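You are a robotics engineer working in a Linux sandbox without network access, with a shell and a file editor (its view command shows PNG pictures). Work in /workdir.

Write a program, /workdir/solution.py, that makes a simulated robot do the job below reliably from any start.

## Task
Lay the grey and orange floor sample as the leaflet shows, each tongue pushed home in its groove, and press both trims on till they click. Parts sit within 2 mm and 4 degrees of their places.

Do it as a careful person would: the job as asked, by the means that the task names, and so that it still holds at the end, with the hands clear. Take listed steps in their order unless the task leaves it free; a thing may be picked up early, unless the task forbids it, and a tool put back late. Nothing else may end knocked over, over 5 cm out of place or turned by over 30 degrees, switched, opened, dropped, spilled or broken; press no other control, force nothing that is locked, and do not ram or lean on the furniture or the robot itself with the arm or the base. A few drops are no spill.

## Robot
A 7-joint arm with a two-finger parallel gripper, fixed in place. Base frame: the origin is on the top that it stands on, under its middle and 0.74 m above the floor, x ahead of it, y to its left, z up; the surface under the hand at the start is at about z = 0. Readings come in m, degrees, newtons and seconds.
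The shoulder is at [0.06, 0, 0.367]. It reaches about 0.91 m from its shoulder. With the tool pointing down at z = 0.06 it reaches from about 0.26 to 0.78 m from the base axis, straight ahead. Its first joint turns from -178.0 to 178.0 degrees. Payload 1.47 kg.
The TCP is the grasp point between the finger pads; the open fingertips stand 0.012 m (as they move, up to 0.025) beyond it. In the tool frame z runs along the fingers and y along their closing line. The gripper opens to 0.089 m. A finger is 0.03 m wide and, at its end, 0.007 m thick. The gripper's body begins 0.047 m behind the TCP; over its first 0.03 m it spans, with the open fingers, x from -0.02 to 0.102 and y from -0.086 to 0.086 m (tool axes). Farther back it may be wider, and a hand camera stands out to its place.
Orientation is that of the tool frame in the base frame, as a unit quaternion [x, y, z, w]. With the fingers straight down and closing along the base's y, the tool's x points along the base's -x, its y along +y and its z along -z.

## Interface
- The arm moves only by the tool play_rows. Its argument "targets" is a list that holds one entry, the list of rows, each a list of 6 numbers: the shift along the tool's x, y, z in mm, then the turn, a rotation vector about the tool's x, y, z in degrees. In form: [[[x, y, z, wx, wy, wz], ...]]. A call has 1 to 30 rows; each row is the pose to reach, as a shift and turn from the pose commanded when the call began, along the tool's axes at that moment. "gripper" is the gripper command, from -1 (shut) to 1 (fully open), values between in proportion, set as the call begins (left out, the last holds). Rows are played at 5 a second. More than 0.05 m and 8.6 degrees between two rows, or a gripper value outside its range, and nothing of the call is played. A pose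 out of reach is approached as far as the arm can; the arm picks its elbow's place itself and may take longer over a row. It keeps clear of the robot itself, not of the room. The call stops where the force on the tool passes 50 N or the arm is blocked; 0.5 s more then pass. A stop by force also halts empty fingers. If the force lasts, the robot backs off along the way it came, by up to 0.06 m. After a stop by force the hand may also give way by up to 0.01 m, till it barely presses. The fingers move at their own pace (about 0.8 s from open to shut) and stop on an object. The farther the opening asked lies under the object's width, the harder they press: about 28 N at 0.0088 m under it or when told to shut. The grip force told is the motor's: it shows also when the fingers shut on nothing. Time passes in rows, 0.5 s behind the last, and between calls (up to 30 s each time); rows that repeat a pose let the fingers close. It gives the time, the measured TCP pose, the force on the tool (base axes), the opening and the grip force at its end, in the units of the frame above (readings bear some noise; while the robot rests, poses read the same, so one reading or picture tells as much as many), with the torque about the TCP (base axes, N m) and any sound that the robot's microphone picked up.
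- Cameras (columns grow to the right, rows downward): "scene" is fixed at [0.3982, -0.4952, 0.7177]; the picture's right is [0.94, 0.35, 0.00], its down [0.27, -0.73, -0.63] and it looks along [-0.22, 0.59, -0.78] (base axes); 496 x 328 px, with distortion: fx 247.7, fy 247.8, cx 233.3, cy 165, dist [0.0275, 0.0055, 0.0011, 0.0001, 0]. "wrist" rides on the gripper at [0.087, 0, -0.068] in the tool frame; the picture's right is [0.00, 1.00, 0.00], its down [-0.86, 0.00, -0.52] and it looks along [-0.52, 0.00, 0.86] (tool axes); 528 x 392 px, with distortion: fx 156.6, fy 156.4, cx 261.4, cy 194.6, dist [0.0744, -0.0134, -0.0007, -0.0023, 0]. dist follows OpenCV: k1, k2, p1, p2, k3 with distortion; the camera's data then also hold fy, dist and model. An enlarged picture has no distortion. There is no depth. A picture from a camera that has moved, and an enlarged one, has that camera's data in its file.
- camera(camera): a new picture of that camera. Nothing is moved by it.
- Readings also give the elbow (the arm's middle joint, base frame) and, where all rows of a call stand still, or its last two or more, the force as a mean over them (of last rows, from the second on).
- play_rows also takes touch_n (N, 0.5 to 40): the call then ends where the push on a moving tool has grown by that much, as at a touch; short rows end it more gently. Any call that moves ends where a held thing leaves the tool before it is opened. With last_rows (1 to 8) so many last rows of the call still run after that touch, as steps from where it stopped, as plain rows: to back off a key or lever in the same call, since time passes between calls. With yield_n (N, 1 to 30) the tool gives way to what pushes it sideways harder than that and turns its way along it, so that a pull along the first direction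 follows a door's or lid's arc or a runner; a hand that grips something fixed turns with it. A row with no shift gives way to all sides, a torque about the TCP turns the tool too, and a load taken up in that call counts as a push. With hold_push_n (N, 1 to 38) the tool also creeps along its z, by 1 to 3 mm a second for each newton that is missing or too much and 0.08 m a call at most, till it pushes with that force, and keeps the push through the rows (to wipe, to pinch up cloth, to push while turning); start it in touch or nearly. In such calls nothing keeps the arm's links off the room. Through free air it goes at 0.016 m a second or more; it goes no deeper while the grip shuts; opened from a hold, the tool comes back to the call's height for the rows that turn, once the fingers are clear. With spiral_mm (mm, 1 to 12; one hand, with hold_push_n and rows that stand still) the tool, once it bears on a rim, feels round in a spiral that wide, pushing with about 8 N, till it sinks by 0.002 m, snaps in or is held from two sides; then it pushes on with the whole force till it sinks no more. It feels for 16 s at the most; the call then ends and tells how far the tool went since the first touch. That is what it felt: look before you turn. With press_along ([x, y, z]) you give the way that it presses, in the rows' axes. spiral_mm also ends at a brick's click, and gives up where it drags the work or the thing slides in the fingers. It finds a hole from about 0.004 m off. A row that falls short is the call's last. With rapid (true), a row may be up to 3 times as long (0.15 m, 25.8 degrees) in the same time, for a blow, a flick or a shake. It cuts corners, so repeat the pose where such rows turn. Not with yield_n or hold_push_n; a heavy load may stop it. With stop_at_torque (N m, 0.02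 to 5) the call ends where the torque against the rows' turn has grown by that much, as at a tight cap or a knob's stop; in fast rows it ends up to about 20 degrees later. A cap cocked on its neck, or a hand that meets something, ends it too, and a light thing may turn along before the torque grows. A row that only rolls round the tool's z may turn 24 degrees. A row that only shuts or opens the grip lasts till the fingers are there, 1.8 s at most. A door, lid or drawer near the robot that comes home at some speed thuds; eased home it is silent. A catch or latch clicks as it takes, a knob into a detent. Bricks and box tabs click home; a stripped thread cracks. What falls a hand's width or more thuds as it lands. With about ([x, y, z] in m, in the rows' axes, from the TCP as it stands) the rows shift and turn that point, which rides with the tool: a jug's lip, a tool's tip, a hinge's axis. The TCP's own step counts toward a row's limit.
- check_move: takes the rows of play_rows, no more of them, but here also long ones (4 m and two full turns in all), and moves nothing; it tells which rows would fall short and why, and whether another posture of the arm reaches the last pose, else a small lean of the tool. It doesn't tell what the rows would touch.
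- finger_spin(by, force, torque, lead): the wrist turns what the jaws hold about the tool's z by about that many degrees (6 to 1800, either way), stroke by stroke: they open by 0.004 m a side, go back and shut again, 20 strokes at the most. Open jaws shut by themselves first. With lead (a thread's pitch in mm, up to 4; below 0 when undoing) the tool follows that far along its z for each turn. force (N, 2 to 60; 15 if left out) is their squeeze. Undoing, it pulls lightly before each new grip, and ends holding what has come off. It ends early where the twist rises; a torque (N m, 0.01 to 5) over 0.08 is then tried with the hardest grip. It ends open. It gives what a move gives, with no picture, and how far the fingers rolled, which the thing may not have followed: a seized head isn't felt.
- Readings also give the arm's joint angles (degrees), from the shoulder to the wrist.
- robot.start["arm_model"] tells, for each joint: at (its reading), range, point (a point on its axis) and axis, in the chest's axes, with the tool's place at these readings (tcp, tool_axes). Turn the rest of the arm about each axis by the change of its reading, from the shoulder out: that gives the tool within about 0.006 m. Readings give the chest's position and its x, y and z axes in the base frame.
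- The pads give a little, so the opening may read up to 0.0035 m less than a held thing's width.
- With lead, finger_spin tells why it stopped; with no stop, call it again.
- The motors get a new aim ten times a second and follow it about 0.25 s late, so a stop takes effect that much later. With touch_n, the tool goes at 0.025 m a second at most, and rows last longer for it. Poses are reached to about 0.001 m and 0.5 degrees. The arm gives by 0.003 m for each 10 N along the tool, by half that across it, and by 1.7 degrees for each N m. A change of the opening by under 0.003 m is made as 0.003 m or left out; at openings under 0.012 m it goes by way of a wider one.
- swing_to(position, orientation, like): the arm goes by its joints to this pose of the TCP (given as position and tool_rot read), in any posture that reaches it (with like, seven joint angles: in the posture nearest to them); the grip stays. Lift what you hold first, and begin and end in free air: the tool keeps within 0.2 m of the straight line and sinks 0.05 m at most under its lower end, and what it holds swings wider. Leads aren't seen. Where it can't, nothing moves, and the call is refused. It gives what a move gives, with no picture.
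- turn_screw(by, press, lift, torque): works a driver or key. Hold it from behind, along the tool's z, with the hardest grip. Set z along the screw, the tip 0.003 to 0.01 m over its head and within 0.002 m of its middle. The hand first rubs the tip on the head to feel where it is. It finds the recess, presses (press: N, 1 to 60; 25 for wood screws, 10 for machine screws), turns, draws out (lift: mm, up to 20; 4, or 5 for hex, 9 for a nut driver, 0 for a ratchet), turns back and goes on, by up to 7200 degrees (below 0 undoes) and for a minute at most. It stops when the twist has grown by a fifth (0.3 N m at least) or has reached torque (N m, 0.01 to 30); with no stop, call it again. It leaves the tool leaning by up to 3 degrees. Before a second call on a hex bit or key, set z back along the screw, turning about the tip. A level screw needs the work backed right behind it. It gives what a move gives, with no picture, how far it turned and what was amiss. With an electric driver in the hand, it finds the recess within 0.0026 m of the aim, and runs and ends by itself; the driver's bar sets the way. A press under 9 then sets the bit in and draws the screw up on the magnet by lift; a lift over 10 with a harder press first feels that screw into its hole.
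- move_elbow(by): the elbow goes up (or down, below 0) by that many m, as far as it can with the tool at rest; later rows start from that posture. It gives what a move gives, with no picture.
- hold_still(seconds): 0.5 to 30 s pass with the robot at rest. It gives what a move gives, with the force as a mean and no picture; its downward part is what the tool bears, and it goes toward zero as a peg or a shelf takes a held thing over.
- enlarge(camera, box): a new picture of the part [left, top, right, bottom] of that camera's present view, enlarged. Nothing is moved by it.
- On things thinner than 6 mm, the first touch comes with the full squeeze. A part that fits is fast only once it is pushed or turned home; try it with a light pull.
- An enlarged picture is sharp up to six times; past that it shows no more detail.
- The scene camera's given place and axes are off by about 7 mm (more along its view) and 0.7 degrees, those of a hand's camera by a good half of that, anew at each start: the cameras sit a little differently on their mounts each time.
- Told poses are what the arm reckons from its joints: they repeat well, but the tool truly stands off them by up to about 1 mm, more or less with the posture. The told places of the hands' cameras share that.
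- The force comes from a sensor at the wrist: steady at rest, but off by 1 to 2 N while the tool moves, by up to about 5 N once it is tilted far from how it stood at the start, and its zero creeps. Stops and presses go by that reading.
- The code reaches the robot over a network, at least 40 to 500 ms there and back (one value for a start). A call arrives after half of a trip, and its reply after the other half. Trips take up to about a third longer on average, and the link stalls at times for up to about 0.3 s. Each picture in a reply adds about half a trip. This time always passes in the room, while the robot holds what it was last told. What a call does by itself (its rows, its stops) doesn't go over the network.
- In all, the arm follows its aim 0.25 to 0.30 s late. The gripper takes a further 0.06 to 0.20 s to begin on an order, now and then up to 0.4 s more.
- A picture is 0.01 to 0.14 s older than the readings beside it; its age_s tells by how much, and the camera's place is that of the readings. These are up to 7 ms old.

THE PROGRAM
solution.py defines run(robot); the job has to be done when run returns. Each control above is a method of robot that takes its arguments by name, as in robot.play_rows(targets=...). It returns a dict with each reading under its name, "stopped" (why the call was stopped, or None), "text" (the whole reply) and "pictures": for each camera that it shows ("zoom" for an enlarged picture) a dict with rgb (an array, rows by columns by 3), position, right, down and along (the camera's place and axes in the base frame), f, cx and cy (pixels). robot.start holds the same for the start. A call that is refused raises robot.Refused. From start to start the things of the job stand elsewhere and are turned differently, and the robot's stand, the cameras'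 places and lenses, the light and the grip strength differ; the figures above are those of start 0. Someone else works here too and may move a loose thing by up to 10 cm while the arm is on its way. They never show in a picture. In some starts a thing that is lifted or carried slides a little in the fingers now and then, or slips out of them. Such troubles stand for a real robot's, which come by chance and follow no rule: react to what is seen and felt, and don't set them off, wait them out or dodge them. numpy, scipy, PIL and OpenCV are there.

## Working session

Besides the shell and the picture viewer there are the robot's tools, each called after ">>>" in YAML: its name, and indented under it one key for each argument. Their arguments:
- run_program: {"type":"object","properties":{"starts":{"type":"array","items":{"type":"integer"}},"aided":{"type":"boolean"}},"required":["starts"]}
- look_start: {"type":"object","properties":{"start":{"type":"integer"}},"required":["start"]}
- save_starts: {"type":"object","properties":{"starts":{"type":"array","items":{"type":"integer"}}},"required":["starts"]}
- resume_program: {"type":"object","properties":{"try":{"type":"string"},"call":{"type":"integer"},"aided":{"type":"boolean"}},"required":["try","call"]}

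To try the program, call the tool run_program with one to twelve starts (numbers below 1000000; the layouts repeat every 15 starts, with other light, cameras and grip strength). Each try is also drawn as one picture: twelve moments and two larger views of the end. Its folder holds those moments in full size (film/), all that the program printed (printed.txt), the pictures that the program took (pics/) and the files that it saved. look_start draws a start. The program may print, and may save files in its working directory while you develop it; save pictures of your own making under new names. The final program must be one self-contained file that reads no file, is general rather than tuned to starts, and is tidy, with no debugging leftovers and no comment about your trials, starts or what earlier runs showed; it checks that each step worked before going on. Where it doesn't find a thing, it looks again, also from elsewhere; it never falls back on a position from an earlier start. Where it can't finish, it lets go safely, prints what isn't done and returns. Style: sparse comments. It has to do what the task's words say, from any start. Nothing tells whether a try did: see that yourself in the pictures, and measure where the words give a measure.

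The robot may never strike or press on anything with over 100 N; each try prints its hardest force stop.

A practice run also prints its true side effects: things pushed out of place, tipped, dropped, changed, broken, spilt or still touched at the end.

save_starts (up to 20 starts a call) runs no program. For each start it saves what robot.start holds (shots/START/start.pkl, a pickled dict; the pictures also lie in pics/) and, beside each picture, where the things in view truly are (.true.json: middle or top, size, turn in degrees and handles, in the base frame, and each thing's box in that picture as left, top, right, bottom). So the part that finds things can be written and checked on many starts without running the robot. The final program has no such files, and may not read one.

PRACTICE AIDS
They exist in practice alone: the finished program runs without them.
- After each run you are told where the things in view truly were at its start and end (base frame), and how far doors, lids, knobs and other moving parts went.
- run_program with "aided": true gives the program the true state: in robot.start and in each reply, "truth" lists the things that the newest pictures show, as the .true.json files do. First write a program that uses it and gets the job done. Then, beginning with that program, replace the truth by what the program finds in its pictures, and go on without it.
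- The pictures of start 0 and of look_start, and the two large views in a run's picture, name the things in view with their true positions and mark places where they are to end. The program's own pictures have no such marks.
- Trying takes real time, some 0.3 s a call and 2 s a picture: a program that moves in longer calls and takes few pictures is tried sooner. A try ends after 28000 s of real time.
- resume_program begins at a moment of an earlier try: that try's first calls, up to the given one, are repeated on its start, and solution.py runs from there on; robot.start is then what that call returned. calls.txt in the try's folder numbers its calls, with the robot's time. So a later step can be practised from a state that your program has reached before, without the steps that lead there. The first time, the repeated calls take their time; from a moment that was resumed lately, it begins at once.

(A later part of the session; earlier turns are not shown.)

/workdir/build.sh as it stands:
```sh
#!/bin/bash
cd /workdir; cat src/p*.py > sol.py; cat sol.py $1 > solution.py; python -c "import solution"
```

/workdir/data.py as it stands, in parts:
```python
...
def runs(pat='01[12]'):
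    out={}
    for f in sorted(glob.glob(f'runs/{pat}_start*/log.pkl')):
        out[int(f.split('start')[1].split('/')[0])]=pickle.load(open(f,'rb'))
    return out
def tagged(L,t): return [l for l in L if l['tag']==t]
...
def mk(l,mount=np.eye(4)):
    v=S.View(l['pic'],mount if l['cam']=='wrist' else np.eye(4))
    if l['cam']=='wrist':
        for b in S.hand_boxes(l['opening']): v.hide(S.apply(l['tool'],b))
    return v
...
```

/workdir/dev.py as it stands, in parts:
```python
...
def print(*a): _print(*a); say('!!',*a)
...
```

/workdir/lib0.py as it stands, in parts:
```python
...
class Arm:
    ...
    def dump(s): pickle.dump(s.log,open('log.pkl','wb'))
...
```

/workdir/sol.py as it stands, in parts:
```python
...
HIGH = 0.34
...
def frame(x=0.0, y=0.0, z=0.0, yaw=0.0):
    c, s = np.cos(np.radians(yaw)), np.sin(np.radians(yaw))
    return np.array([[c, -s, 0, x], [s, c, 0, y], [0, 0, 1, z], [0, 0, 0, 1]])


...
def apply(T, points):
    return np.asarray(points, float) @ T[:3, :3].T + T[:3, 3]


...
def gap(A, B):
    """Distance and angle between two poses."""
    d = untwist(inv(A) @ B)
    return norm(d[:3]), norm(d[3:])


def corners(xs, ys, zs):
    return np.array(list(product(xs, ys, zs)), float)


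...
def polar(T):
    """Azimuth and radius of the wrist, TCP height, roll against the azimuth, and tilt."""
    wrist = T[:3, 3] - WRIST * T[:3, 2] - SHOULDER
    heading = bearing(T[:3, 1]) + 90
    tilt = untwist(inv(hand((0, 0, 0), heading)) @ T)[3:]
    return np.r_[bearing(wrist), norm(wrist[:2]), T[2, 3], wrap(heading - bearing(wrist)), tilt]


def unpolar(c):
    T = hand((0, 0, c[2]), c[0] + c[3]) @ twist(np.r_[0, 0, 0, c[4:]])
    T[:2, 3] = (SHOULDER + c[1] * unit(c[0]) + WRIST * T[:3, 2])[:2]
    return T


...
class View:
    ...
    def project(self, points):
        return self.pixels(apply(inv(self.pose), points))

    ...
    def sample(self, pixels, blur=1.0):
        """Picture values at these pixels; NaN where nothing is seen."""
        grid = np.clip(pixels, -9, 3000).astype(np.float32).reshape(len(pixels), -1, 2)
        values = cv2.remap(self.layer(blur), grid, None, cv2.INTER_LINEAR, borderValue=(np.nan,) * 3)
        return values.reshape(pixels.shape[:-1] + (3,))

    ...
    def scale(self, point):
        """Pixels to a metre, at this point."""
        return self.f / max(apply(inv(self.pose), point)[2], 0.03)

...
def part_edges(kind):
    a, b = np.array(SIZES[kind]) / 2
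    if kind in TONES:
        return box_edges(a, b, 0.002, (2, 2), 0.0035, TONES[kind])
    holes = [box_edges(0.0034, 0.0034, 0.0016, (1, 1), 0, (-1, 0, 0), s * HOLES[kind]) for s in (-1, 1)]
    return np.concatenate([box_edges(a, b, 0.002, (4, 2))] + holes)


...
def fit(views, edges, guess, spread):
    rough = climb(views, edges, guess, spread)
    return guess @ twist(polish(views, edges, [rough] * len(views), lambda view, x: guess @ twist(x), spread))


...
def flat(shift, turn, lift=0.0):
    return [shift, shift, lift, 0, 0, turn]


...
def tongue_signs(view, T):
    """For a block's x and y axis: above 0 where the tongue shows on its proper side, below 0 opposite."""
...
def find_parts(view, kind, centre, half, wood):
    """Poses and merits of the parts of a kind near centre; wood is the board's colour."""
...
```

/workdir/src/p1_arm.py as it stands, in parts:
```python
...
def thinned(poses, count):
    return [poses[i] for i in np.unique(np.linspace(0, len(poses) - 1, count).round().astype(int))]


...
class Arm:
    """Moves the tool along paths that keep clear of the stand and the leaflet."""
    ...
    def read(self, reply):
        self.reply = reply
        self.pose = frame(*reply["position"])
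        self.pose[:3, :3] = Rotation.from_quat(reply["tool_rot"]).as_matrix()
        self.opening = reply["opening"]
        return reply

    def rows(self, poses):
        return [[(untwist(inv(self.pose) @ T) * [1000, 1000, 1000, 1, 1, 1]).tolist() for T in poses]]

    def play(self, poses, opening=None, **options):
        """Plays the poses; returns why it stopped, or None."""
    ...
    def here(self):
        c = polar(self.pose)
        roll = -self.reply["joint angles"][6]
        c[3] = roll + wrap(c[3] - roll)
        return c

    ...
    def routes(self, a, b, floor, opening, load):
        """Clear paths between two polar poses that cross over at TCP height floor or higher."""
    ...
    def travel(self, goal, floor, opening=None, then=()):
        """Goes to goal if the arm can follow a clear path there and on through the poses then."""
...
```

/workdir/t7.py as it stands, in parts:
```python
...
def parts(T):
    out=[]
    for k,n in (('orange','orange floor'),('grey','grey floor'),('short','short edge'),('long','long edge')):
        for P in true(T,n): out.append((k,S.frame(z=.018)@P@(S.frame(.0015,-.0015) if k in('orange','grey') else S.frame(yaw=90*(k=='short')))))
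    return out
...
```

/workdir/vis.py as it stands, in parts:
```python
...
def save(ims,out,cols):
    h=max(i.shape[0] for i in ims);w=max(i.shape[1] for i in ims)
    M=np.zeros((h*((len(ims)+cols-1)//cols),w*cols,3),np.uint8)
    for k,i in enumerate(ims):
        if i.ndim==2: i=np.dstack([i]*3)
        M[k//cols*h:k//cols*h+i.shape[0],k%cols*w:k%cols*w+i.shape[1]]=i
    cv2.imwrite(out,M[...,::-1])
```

```bash
cd /workdir; cat data.py vis.py; sed -n 1,60p t7.py; python - <<'E'
import pickle
s=pickle.load(open('shots/0/start.pkl','rb'))
import pprint; pprint.pprint(s['arm_model'],width=200)
E
```

```text
import pickle,glob,numpy as np,cv2
from vis import save
def runs(pat='01[12]'):
    out={}
    for f in sorted(glob.glob(f'runs/{pat}_start*/log.pkl')):
        out[int(f.split('start')[1].split('/')[0])]=pickle.load(open(f,'rb'))
    return out
def tagged(L,t): return [l for l in L if l['tag']==t]
import sol as S
np.set_printoptions(precision=2,suppress=True,linewidth=200)
def mk(l,mount=np.eye(4)):
    v=S.View(l['pic'],mount if l['cam']=='wrist' else np.eye(4))
    if l['cam']=='wrist':
        for b in S.hand_boxes(l['opening']): v.hide(S.apply(l['tool'],b))
    return v
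def true(T,name):
    return [S.frame(*t['centre'][:2],0,t['yaw']) for t in T if name in t['name'] and 'tray' not in t['name'] and 'yaw' in t]
def err(A,B):
    d=S.untwist(np.linalg.inv(A)@B); return d*[1000,1000,1000,1,1,1]
def draw(l,v,edges,T,col=(0,255,0),im=None,k=1):
    im=cv2.resize(l['pic']['rgb'],None,fx=k,fy=k,interpolation=cv2.INTER_CUBIC) if im is None else im
    for e in (v.project(S.apply(T,edges['ends']))+.5)*k-.5:
        cv2.line(im,*[tuple(int(x) for x in np.clip(p*16,-1e6,1e6)) for p in e],col,1,cv2.LINE_AA,4)
    return im
import numpy as np, cv2, pickle
from lib0 import Rz
def proj(pic,X):
    M=np.array([pic['right'],pic['down'],pic['along']]); Y=(np.asarray(X)-pic['position'])@M.T
    x,y=Y[...,0]/Y[...,2],Y[...,1]/Y[...,2]
    if 'dist' in pic:
        k1,k2,p1,p2,k3=pic['dist']; r=x*x+y*y; g=1+k1*r+k2*r*r+k3*r**3
        x,y=x*g+2*p1*x*y+p2*(r+2*x*x),y*g+p1*(r+2*y*y)+2*p2*x*y
    return np.stack([pic['f']*x+pic['cx'],pic.get('fy',pic['f'])*y+pic['cy']],-1)
def ortho(pic,c,yaw,z,half,res,grid=None,off=(0,0)):
    n=int(round(2*half/res)); t=(np.arange(n)-(n-1)/2)*res
    u,v=np.meshgrid(t+off[0],-t+off[1])
    X=np.stack([u,v,0*u],-1)@Rz(yaw).T+[c[0],c[1],z]
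    uv=proj(pic,X).astype(np.float32)
    im=cv2.remap(np.ascontiguousarray(pic['rgb']),uv[...,0],uv[...,1],cv2.INTER_CUBIC)
    if grid:
        for ax in (0,1):
            for g in np.arange(np.ceil((off[ax]-half)/grid),(off[ax]+half)/grid):
                k=int(round((n-1)/2+(g*grid-off[ax])/res*(1 if ax==0 else -1)))
                if 0<=k<n:
                    if ax==0: im[::6,k]=(0,255,255); cv2.putText(im,'%d'%round(g*grid*1000),(k+2,12),0,.4,(255,255,0))
                    else: im[k,::6]=(0,255,255); cv2.putText(im,'%d'%round(g*grid*1000),(2,k-2),0,.4,(255,255,0))
    return im
def save(ims,out,cols):
    h=max(i.shape[0] for i in ims);w=max(i.shape[1] for i in ims)
    M=np.zeros((h*((len(ims)+cols-1)//cols),w*cols,3),np.uint8)
    for k,i in enumerate(ims):
        if i.ndim==2: i=np.dstack([i]*3)
        M[k//cols*h:k//cols*h+i.shape[0],k%cols*w:k%cols*w+i.shape[1]]=i
    cv2.imwrite(out,M[...,::-1])
from data import *
import time
def parts(T):
    out=[]
    for k,n in (('orange','orange floor'),('grey','grey floor'),('short','short edge'),('long','long edge')):
        for P in true(T,n): out.append((k,S.frame(z=.018)@P@(S.frame(.0015,-.0015) if k in('orange','grey') else S.frame(yaw=90*(k=='short')))))
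    return out
if __name__=='__main__':
  for s,(L,T) in runs().items():
    M,C=pickle.load(open(f'v/cal{s}.pkl','rb')); PP=parts(T)
    wood,fence=S.board_colours(mk(tagged(L,'highboard')[0],M),C)
    for l,kinds in zip(tagged(L,'scan'),(('orange',),('grey','short','long'))):
        v=mk(l,M); c=l['pts'].mean(0)
        for kind in kinds:
            E=S.part_edges(kind); out=[]; t=time.time(); blk=kind in('orange','grey')
            for P in S.sweep(v,E,c,.2,90 if blk else 180,.002,7 if blk else 2):
                P=S.fit([v],E,P,S.flat(.002,2.5 if blk else 1))
                ok=any(k==kind and np.linalg.norm(P[:2,3]-Q[:2,3])<.005 for k,Q in PP)
                col=S.face_colour(v,kind,P)
                out.append(('*' if ok else '')+'%.2f'%S.merit([v],E,P,.0015)+('(%.2f %.2f)'%(col[1]-wood[1],(col-fence)[1:].sum()/(wood-fence)[1:].sum()) if blk else str(S.hole_marks(v,kind,P))))
            print(s,kind,*out,'%.1fs'%(time.time()-t))
{'at': [56.41, -36.34, -23.72, 145.27, -14.81, 69.33, -137.75],
 'axis': [[0.0, 0.0, 1.0], [-0.833, 0.5532, 0.0], [-0.3279, -0.4937, 0.8055], [-0.5835, 0.7764, 0.2384], [0.6927, 0.629, -0.3529], [-0.6724, 0.7402, -0.0009], [0.0007, -0.0006, -1.0]],
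 'point': [[0.06, 0.0, 0.0], [0.06, 0.0, 0.0], [-0.0361, -0.1447, 0.236], [0.0029, -0.1241, 0.2645], [0.2731, 0.0945, 0.2138], [0.2731, 0.0945, 0.2138], [0.3294, 0.1455, 0.1168]],
 'range': [[-175.0, 175.0], [-116.0, 118.0], [-175.0, 175.0], [-3.0, 181.0], [-175.0, 175.0], [-95.0, 178.0], [-175.0, 175.0]],
 'slides': [False, False, False, False, False, False, False],
 'tcp': [0.3295, 0.1455, -0.033],
 'tool_axes': [[-1.0, 0.0, -0.0007], [0.0, 1.0, -0.0006], [0.0007, -0.0006, -1.0]]}
```

```bash
cd /workdir; cat > t10.py <<'E'
from data import *
import sys
def tparts(T):
    out=[]
    for k,n in (('orange','orange floor'),('grey','grey floor'),('short','short edge'),('long','long edge')):
        for t in T or []:
            if n in t['name']: out.append((k,S.frame(*t['centre'][:2],t['centre'][2]+.007,t['yaw'])@(S.frame(.0015,-.0015) if k in('orange','grey') else S.frame(yaw=90*(k=='short'))),t['tilt']))
    return out
def logs(pat):
    for f in sorted(glob.glob(f'runs/{pat}/log.pkl')):
        L=pickle.load(open(f,'rb'))
        if isinstance(L,list): yield f.split('/')[1],L
def crop(l,v,T,h=.045,n=120):
    t=np.linspace(-h,h,n); X=np.stack([*np.meshgrid(t,-t),np.zeros((n,n))],-1)
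    uv=v.project(S.apply(T,X)).astype(np.float32)
    return cv2.remap(np.ascontiguousarray(l['pic']['rgb']),uv,None,cv2.INTER_CUBIC)
if __name__=='__main__':
    C=[]
    for name,L in logs('01[45]*'):
        sc=[(i,l) for i,l in enumerate(L) if l['tag']=='scan']
        for i,l in sc[:7]:
            v=mk(l,l['mount']); c=l['pts'].mean(0); PP=tparts(l['truth'])
            for z in (.018,.034) if np.linalg.norm((c-l['board'][:3,3])[:2])<.25 else (.018,):
                for val,T in S.find_parts(v,'grey',np.r_[c[:2],z],.22,l['wood']):
                    ok=any(k=='grey' and np.linalg.norm(T[:2,3]-Q[:2,3])<.012 for k,Q,_ in PP)
                    C.append((name,i,ok,val,T))
    pickle.dump(C,open('v/greyc.pkl','wb')); print(len(C),sum(c[2] for c in C))
E
time python t10.py; cat > t11.py <<'E'
from t10 import *
C=pickle.load(open('v/greyc.pkl','rb')); LL=dict(logs('01[45]*'))
ims=[]
for want,n in ((False,50),(True,20)):
  cs=sorted([c for c in C if c[2]==want],key=lambda c:-c[3])
  if want: cs=cs[::max(1,len(cs)//n)]
  for name,i,ok,val,T in cs[:n]:
    l=LL[name][i]; v=mk(l,l['mount']); im=crop(l,v,T)
    tg=max(S.tongue_signs(v,T@S.frame(yaw=t)).min() for t in range(0,360,90))
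    cv2.putText(im,'%.2f %.2f'%(val,tg),(2,12),0,.42,(0,255,0) if ok else (255,0,255)); ims.append(im)
save(ims,'v/a.png',10)
E
python t11.py
```

```text
160 53
real	0m13.347s
user	0m12.945s
sys	0m0.416s
```

View /workdir/v/a.png

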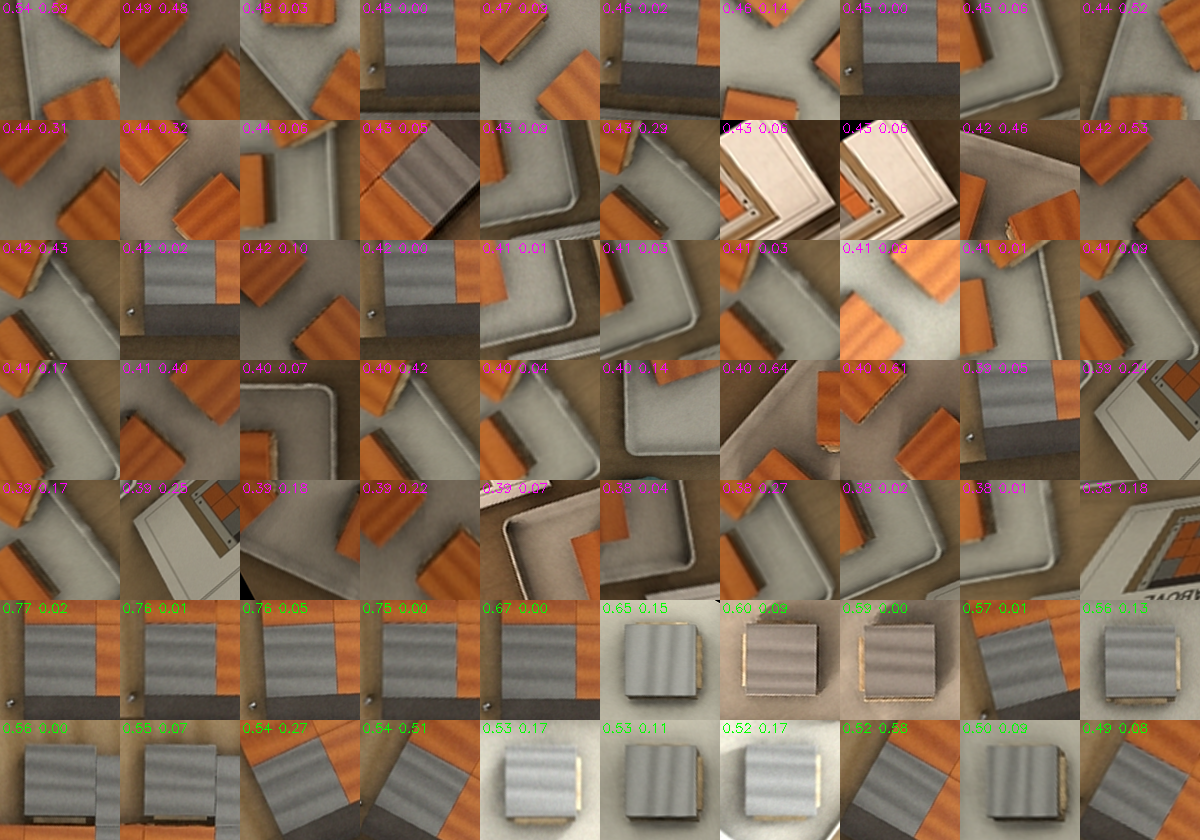

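```bash
cd /workdir; cat > t12.py <<'E'
from t10 import *
def grain(view,T):
    run=np.linspace(-.022,.022,21)
    face=view.sample(view.project(S.apply(T,S.corners(run,run,[0]))),0.001*view.scale(T[:3,3])).reshape(21,21,3)
    if not np.isfinite(face).all(): return (np.nan,)*4
    r=[]
    for ax in (0,1):
        p=np.median(face[...,0],axis=ax); r.append(np.median(abs(p[2:-2]-(p[:-4]+p[4:])/2)))
    mix=np.ptp(np.percentile(face[...,1],(3,97)))
    return max(r),min(r),mix,np.argmax(r)
if __name__=='__main__':
  C=pickle.load(open('v/greyc.pkl','rb')); LL=dict(logs('01[45]*'))
  R={False:[],True:[]}
  for name,i,ok,val,T in C:
    l=LL[name][i]; v=mk(l,l['mount']); R[ok].append((val,*grain(v,T)))
  np.set_printoptions(precision=3,threshold=10000)
  for ok in R:
    a=np.array(R[ok]); a=a[np.isfinite(a[:,1])]; print(ok,len(R[ok]),len(a)); a=a[a[:,3]<.3]; print(len(a)); a=a[np.argsort(a[:,1]-a[:,2])]; print(a[:14] if ok else a[-14:])
E
python t12.py
```

```text
False 107 105
71
[[0.34  0.011 0.004 0.045 1.   ]
 [0.361 0.014 0.005 0.188 1.   ]
 [0.411 0.016 0.007 0.158 1.   ]
 [0.332 0.018 0.009 0.208 1.   ]
 [0.345 0.016 0.007 0.066 1.   ]
 [0.368 0.017 0.006 0.126 1.   ]
 [0.357 0.014 0.003 0.237 1.   ]
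 [0.441 0.021 0.005 0.25  1.   ]
 [0.461 0.053 0.012 0.145 0.   ]
 [0.453 0.048 0.004 0.143 0.   ]
 [0.419 0.051 0.006 0.13  0.   ]
 [0.416 0.051 0.005 0.142 0.   ]
 [0.395 0.057 0.01  0.13  0.   ]
 [0.476 0.055 0.007 0.145 0.   ]]
True 53 53
45
[[0.451 0.015 0.015 0.182 0.   ]
 [0.42  0.009 0.007 0.116 1.   ]
 [0.42  0.009 0.006 0.193 1.   ]
 [0.463 0.015 0.007 0.128 0.   ]
 [0.413 0.017 0.007 0.201 0.   ]
 [0.441 0.032 0.011 0.038 0.   ]
 [0.359 0.032 0.004 0.028 0.   ]
 [0.479 0.039 0.01  0.037 0.   ]
 [0.571 0.041 0.01  0.17  0.   ]
 [0.6   0.04  0.003 0.025 0.   ]
 [0.429 0.049 0.01  0.14  0.   ]
 [0.53  0.045 0.004 0.019 1.   ]
 [0.531 0.044 0.003 0.026 0.   ]
 [0.53  0.047 0.005 0.016 1.   ]]
```

```bash
cd /workdir; cat > t13.py <<'E'
from t12 import *
from t7 import parts
np.set_printoptions(precision=3)
for s,(L,T) in runs().items():
    M,C=pickle.load(open(f'v/cal{s}.pkl','rb')); PP=parts(T); o={}
    for l in tagged(L,'part')+tagged(L,'scan'):
        v=mk(l,M); c=l['pts'].mean(0)
        for k,P in PP:
            if k in S.TONES and np.linalg.norm((P[:3,3]-c)[:2])<(.02 if l['tag']=='part' else .17):
                P=S.fit([v],S.part_edges(k),P,S.flat(.001,1,.001)); g=grain(v,P)
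                if np.isfinite(g[0]): o.setdefault(l['tag']+k[0],[]).append((g[0]-g[1],g[2],g[3]))
    print(s,*['%s %.3f %.2f %s|'%(k,np.min(a,0)[0],np.max(a,0)[1],''.join(str(int(x[2])) for x in a)) for k,a in sorted(o.items())])
E
python t13.py
```

```text
16 partg 0.056 0.02 0000| parto 0.032 0.15 00000| scang 0.051 0.02 000| scano 0.038 0.16 0000|
18 partg 0.046 0.02 0000| parto 0.024 0.13 00000| scang 0.037 0.05 0000| scano 0.031 0.15 000|
15
17 partg 0.050 0.02 0000| parto 0.031 0.13 00000| scang 0.044 0.02 0000| scano 0.022 0.13 00000|
19 partg 0.045 0.01 0000| parto 0.028 0.19 00000| scang 0.041 0.01 0000| scano 0.022 0.13 0000|
24 partg 0.050 0.02 0000| parto 0.029 0.15 00000| scang 0.043 0.05 0000| scano 0.022 0.14 00000|
25 partg 0.051 0.01 0000| parto 0.037 0.16 00000| scang 0.052 0.02 0000| scano 0.025 0.14 00000|
27 partg 0.050 0.02 0000| parto 0.032 0.24 00000| scang 0.043 0.02 000| scano 0.024 0.14 00000|
29 partg 0.050 0.01 0000| parto 0.033 0.16 00000| scang 0.053 0.02 0000| scano 0.041 0.14 000|
7 partg 0.044 0.01 0000| parto 0.033 0.15 00000| scang 0.035 0.02 0000| scano 0.029 0.14 00000|
8 partg 0.046 0.02 0000| parto 0.033 0.14 00000| scang 0.037 0.02 0000| scano 0.022 0.11 00000|
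```

```bash
cd /workdir; cat > exp1.py <<'E'


def run(robot):
    np.set_printoptions(precision=2,suppress=True,linewidth=200)
    arm=Arm(robot)
    print(arm.here(), arm.reply['joint angles'])
    arm.travel(unpolar(np.r_[0,.475,.39,0,0,0,0]),HIGH); print(arm.reply['joint angles'])
    print(robot.move_elbow(by=0.3)['joint angles'])
    arm.read(robot.hold_still(seconds=.5))
    seen={}
    for z in (0.07,0.16,0.3):
      for lean in (-25,-10,0,15,30):
        line=[]
        for r in (0.21,0.25,0.3,0.35,0.42,0.55):
            o=[]
            for sgn in (1,-1):
                a=arm.here(); b=np.r_[0,r,z,0,0,lean,0]
                P=[unpolar(a+(b-a)*t) for t in np.linspace(0,1,9)[1:]]+[unpolar(b+[0,0,0,sgn*k,0,0,0]) for k in np.arange(8,177,8)]
                try: R=robot.check_move(targets=arm.rows(P))
                except robot.Refused as e: o.append('ref'); continue
                f=R.get('would fall short')
                if not f: o.append('ok'); continue
                import re
                t=str(f); k=re.sub(r'[-\d.]+','#',R['text'])
                if k not in seen: seen[k]=len(seen); print('  ',seen[k],R['text'][:400])
                o.append('%d(%d)'%(sgn*8*(int(re.findall(r'\d+',t)[0])-8),seen[k]))
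            line.append('%.2f:%s'%(r,'/'.join(o)))
        print(z,lean,*line)
E
./build.sh exp1.py
```

```text
(no output)
```

>>> run_program:
  starts: [0]
  aided: true

```text
start 0: the program ran to its end; ended at 68 s after 186 calls; force stops 0; side effects: none; picture: runs/016_start0/film.png
truly, at the start (base frame, m): sample board middle [0.398, 0.088, 0.017], turned 48.0 degrees; orange floor block middle [0.241, -0.097, 0.011], turned -135.0 degrees; orange floor block middle [0.168, -0.165, 0.011], turned -45.0 degrees; grey floor block middle [0.651, 0.314, 0.011], turned -135.0 degrees; grey floor block middle [0.58, 0.243, 0.011], turned -135.0 degrees; orange floor block middle [0.304, -0.165, 0.011], turned 135.0 degrees; orange floor block middle [0.299, -0.33, 0.011], turned 23.0 degrees; grey floor block middle [0.714, 0.25, 0.011], turned -45.0 degrees; grey floor block middle [0.646, 0.177, 0.011], turned -135.0 degrees; orange floor block middle [0.37, -0.231, 0.011], turned 135.0 degrees; long edge trim middle [0.728, 0.163, 0.011], turned -135.0 degrees; short edge trim middle [0.765, 0.126, 0.011], turned -45.0 degrees
truly, at the end (base frame, m): sample board middle [0.398, 0.088, 0.017], turned 48.0 degrees; orange floor block middle [0.241, -0.097, 0.011], turned -135.0 degrees; orange floor block middle [0.168, -0.165, 0.011], turned -45.0 degrees; grey floor block middle [0.651, 0.314, 0.011], turned -135.0 degrees; grey floor block middle [0.58, 0.243, 0.011], turned -135.0 degrees; orange floor block middle [0.304, -0.165, 0.011], turned 135.0 degrees; orange floor block middle [0.299, -0.33, 0.011], turned 23.0 degrees; grey floor block middle [0.714, 0.25, 0.011], turned -45.0 degrees; grey floor block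 middle [0.646, 0.177, 0.011], turned -135.0 degrees; orange floor block middle [0.37, -0.231, 0.011], turned 135.0 degrees; long edge trim middle [0.728, 0.163, 0.011], turned -135.0 degrees; short edge trim middle [0.765, 0.126, 0.011], turned -45.0 degrees; floor sample leaflet middle [0.669, -0.183, 0.133], turned -135.0 degrees
0 degrees; another posture of the arm reaches the last pose)
0.07 -25 0.21:24(0)/-24(1) 0.25:ok/ok 0.30:ok/ok 0.35:ok/ok 0.42:ok/ok 0.55:ok/ok
0.07 -10 0.21:ok/ok 0.25:ok/ok 0.30:ok/ok 0.35:ok/ok 0.42:ok/ok 0.55:ok/ok
0.07 0 0.21:ok/ok 0.25:ok/ok 0.30:ok/ok 0.35:ok/ok 0.42:ok/ok 0.55:ok/ok
   2 would fall short: row 29, 30 (row 29: the arm would meet the robot's body; short by 0.006 m and 6.0 degrees; no clear posture reaches the last pose from here; it does with the tool turned by [-10.0, 11.0, 3.0] degrees about the base axes)
0.07 15 0.21:168(2)/-168(2) 0.25:ok/ok 0.30:ok/ok 0.35:ok/ok 0.42:ok/ok 0.55:ok/ok
   3 would fall short: row 25, 26, 27, 28, 29, 30 (row 25: the arm would meet the robot's body; short by 0.013 m and 6.0 degrees; no clear posture reaches the last pose from here)
0.07 30 0.21:136(3)/-136(3) 0.25:ok/ok 0.30:ok/ok 0.35:ok/ok 0.42:ok/ok 0.55:ok/ok
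   4 would fall short: row 10, 11, 12, 13, 14, 15, 16 (row 10: the arm would meet the robot's body; short by 0.005 m and 3.0 degrees; another posture of the arm reaches the last pose)
0.16 -25 0.21:16(4)/-24(4) 0.25:ok/ok 0.30:ok/ok 0.35:ok/ok 0.42:ok/ok 0.55:ok/ok
0.16 -10 0.21:ok/ok 0.25:ok/ok 0.30:ok/ok 0.35:ok/ok 0.42:ok/ok 0.55:ok/ok
0.16 0 0.21:ok/ok 0.25:ok/ok 0.30:ok/ok 0.35:ok/ok 0.42:ok/ok 0.55:ok/ok
   5 would fall short: row 30 (row 30: the arm would meet the robot's body; short by 0.007 m and 7.0 degrees; another posture of the arm reaches the last pose)
0.16 15 0.21:ok/-176(5) 0.25:ok/ok 0.30:ok/ok 0.35:ok/ok 0.42:ok/ok 0.55:ok/ok
   6 would fall short: row 26, 27, 28, 29, 30 (row 26: the arm would meet the robot's body; short by 0.003 m and 2.0 degrees; no clear posture reaches the last pose from here; it does with the tool turned by [-17.0, 22.0, 11.0] degrees about the base axes)
   7 would fall short: row 27, 28, 29, 30 (row 27: the arm would meet the robot's body; short by 0.018 m and 9.0 degrees; no clear posture reaches the last pose from here; it does with the tool turned by [-2.0, 30.0, 0.0] degrees about the base axes)
0.16 30 0.21:144(6)/-152(7) 0.25:ok/ok 0.30:ok/ok 0.35:ok/ok 0.42:ok/ok 0.55:ok/ok
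0.3 -25 0.21:ok/ok 0.25:ok/ok 0.30:ok/ok 0.35:ok/ok 0.42:ok/ok 0.55:ok/ok
0.3 -10 0.21:ok/ok 0.25:ok/ok 0.30:ok/ok 0.35:ok/ok 0.42:ok/ok 0.55:ok/ok
0.3 0 0.21:ok/ok 0.25:ok/ok 0.30:ok/ok 0.35:ok/ok 0.42:ok/ok 0.55:ok/ok
0.3 15 0.21:ok/ok 0.25:ok/ok 0.30:ok/ok 0.35:ok/ok 0.42:ok/ok 0.55:ok/ok
0.3 30 0.21:152(7)/-152(7) 0.25:ok/ok 0.30:ok/ok 0.35:ok/ok 0.42:ok/ok 0.55:ok/ok
```

```bash
cd /workdir; head -5 runs/016_start0/printed.txt | cut -c1-300; grep -n "" runs/015_start0/calls.txt | awk '$4=="check_move"{c++; if(c==3)print} $4!="check_move"{c=0}' | head -5;  grep -n "" runs/015_start3/calls.txt | awk '$4=="check_move"{c++; if(c==3)print} $4!="check_move"{c=0}' | head
```

```text
[ 28.4    0.31   0.33 151.6    0.     0.    -0.  ] [56.4, -36.3, -23.7, 145.3, -14.8, 69.3, -137.7]
[22.8, -1.0, -22.4, 107.5, -0.4, 73.2, 0.4]
[22.8, -1.0, -22.4, 107.5, -0.4, 73.2, 0.4]
   0 would fall short: row 11, 12 (row 11: the arm would meet the robot's body; short by 0.015 m and 8.0 degrees; another posture of the arm reaches the last pose)
   1 would fall short: row 11, 12, 13 (row 11: the arm would meet the robot's body; short by 0.014 m and 8.0 degrees; another posture of the arm reaches the last pose)
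41:41 53.4 s check_move
107:107 163.2 s check_move
126:126 192.4 s check_move
168:168 218.4 s check_move
235:235 295.9 s check_move
512:512 705.1 s check_move
```

```bash
cd /workdir; cat > exp1.py <<'E'


def run(robot):
    np.set_printoptions(precision=2,suppress=True,linewidth=200)
    arm=Arm(robot); arm.read(robot.hold_still(seconds=.5))
    print(arm.here(), arm.reply['joint angles'])
    g=unpolar(np.r_[31.58,.31,.07,106.62,0,-10,0])
    for _,P in zip(range(3),arm.routes(arm.here(),polar(g),.07,.057,None)):
        print(len(P),robot.check_move(targets=arm.rows(thinned(P,30)))['text'])
    for i in range(0,len(P),4):
        arm.play(P[i:i+4]); print(arm.here()[:4],arm.reply['joint angles'],np.round(gap(arm.pose,P[min(i+3,len(P)-1)]),3))
E
./build.sh exp1.py; sed -n 100,107p runs/015_start0/calls.txt
```

```text
100 153.9 s play_rows
101 157.1 s play_rows
102 159.1 s play_rows
103 161.1 s play_rows
104 162.2 s play_rows
105 162.5 s check_move
106 162.8 s check_move
107 163.2 s check_move
```

>>> resume_program:
  try: "015_start0"
  call: 104
  aided: true

```text
start 0: the program ran to its end; ended at 179 s after 13 calls; force stops 0; side effects: block is still touched; picture: runs/017_start0/film.png
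truly, at the start (base frame, m): sample board middle [0.398, 0.088, 0.017], turned 48.0 degrees; orange floor block middle [0.241, -0.097, 0.011], turned -135.0 degrees; orange floor block middle [0.168, -0.165, 0.011], turned -45.0 degrees; grey floor block middle [0.651, 0.314, 0.011], turned -135.0 degrees; grey floor block middle [0.58, 0.243, 0.011], turned -135.0 degrees; orange floor block middle [0.304, -0.165, 0.011], turned 135.0 degrees; orange floor block middle [0.299, -0.33, 0.011], turned 23.0 degrees; grey floor block middle [0.714, 0.25, 0.011], turned -45.0 degrees; grey floor block middle [0.646, 0.177, 0.011], turned -135.0 degrees; orange floor block middle [0.37, -0.231, 0.011], turned 135.0 degrees; long edge trim middle [0.728, 0.163, 0.011], turned -135.0 degrees; short edge trim middle [0.765, 0.126, 0.011], turned -45.0 degrees
truly, at the end (base frame, m): sample board middle [0.398, 0.088, 0.017], turned 48.0 degrees; orange floor block middle [0.355, 0.135, 0.052], turned 48.0 degrees; orange floor block middle [0.298, 0.083, 0.027], turned 48.0 degrees; grey floor block middle [0.651, 0.314, 0.011], turned -135.0 degrees; grey floor block middle [0.58, 0.243, 0.011], turned -135.0 degrees; orange floor block middle [0.304, -0.165, 0.011], turned 135.0 degrees; orange floor block middle [0.299, -0.33, 0.011], turned 23.0 degrees; grey floor block middle [0.714, 0.25, 0.011], turned -45.0 degrees; grey floor block middle [0.646, 0.177, 0.011], turned -135.0 degrees; orange floor block middle [0.37, -0.231, 0.011], turned 135.0 degrees; long edge trim middle [0.728, 0.163, 0.011], turned -135.0 degrees; short edge trim middle [0.765, 0.126, 0.011], turned -45.0 degrees; trim tray middle [0.679, 0.212, 0.006], turned -135.0 degrees; block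 tray middle [0.269, -0.198, 0.006], turned -135.0 degrees; floor sample leaflet middle [0.669, -0.183, 0.133], turned -135.0 degrees
[-31.18   0.25   0.07 -13.81   0.   -10.19  -0.  ] [-16.9, -0.2, -11.4, 172.9, 9.8, 17.3, 7.1]
25 would fall short: row 25 (row 25: joint 7 at its end (1 is at the shoulder); short by 0.002 m and 17.0 degrees; another posture of the arm reaches the last pose)
29 would fall short: row 28, 29 (row 28: joint 7 at its end (1 is at the shoulder); short by 0.001 m and 17.0 degrees; another posture of the arm reaches the last pose)
35 would fall short: row 27, 28, 29, 30 (row 27: joint 7 at its end (1 is at the shoulder); short by 0.001 m and 23.0 degrees; another posture of the arm reaches the last pose)
[-31.1    0.36   0.07 -13.89] [-14.7, 14.4, -13.7, 150.2, 14.3, 26.4, 3.3] [0. 0.]
[-26.21   0.42   0.07  -4.05] [-13.8, 20.7, -11.2, 138.9, 9.8, 31.1, -3.1] [0.   0.22]
[-16.04   0.42   0.07  15.12] [-9.1, 20.9, -7.2, 138.9, -0.3, 30.1, -14.9] [0.   0.16]
[-6.14  0.42  0.07 34.37] [-4.8, 21.0, -3.0, 138.6, -10.0, 29.1, -26.8] [0.  0.1]
[ 3.96  0.42  0.07 53.64] [-0.4, 21.8, 1.3, 138.0, -19.8, 27.3, -38.6] [0.   0.12]
[14.04  0.42  0.07 72.81] [4.0, 22.5, 5.5, 137.5, -29.5, 25.0, -50.4] [0.   0.22]
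[23.9   0.42  0.07 92.2 ] [7.8, 23.8, 10.5, 136.5, -38.2, 22.9, -63.0] [0.   0.22]
[ 31.69   0.39   0.07 106.57] [11.2, 22.0, 12.8, 141.0, -47.5, 18.9, -69.9] [0.   0.19]
[ 31.6    0.31   0.07 106.64] [12.0, 13.3, 7.9, 155.4, -57.4, 12.5, -62.3] [0.  0.2]
```

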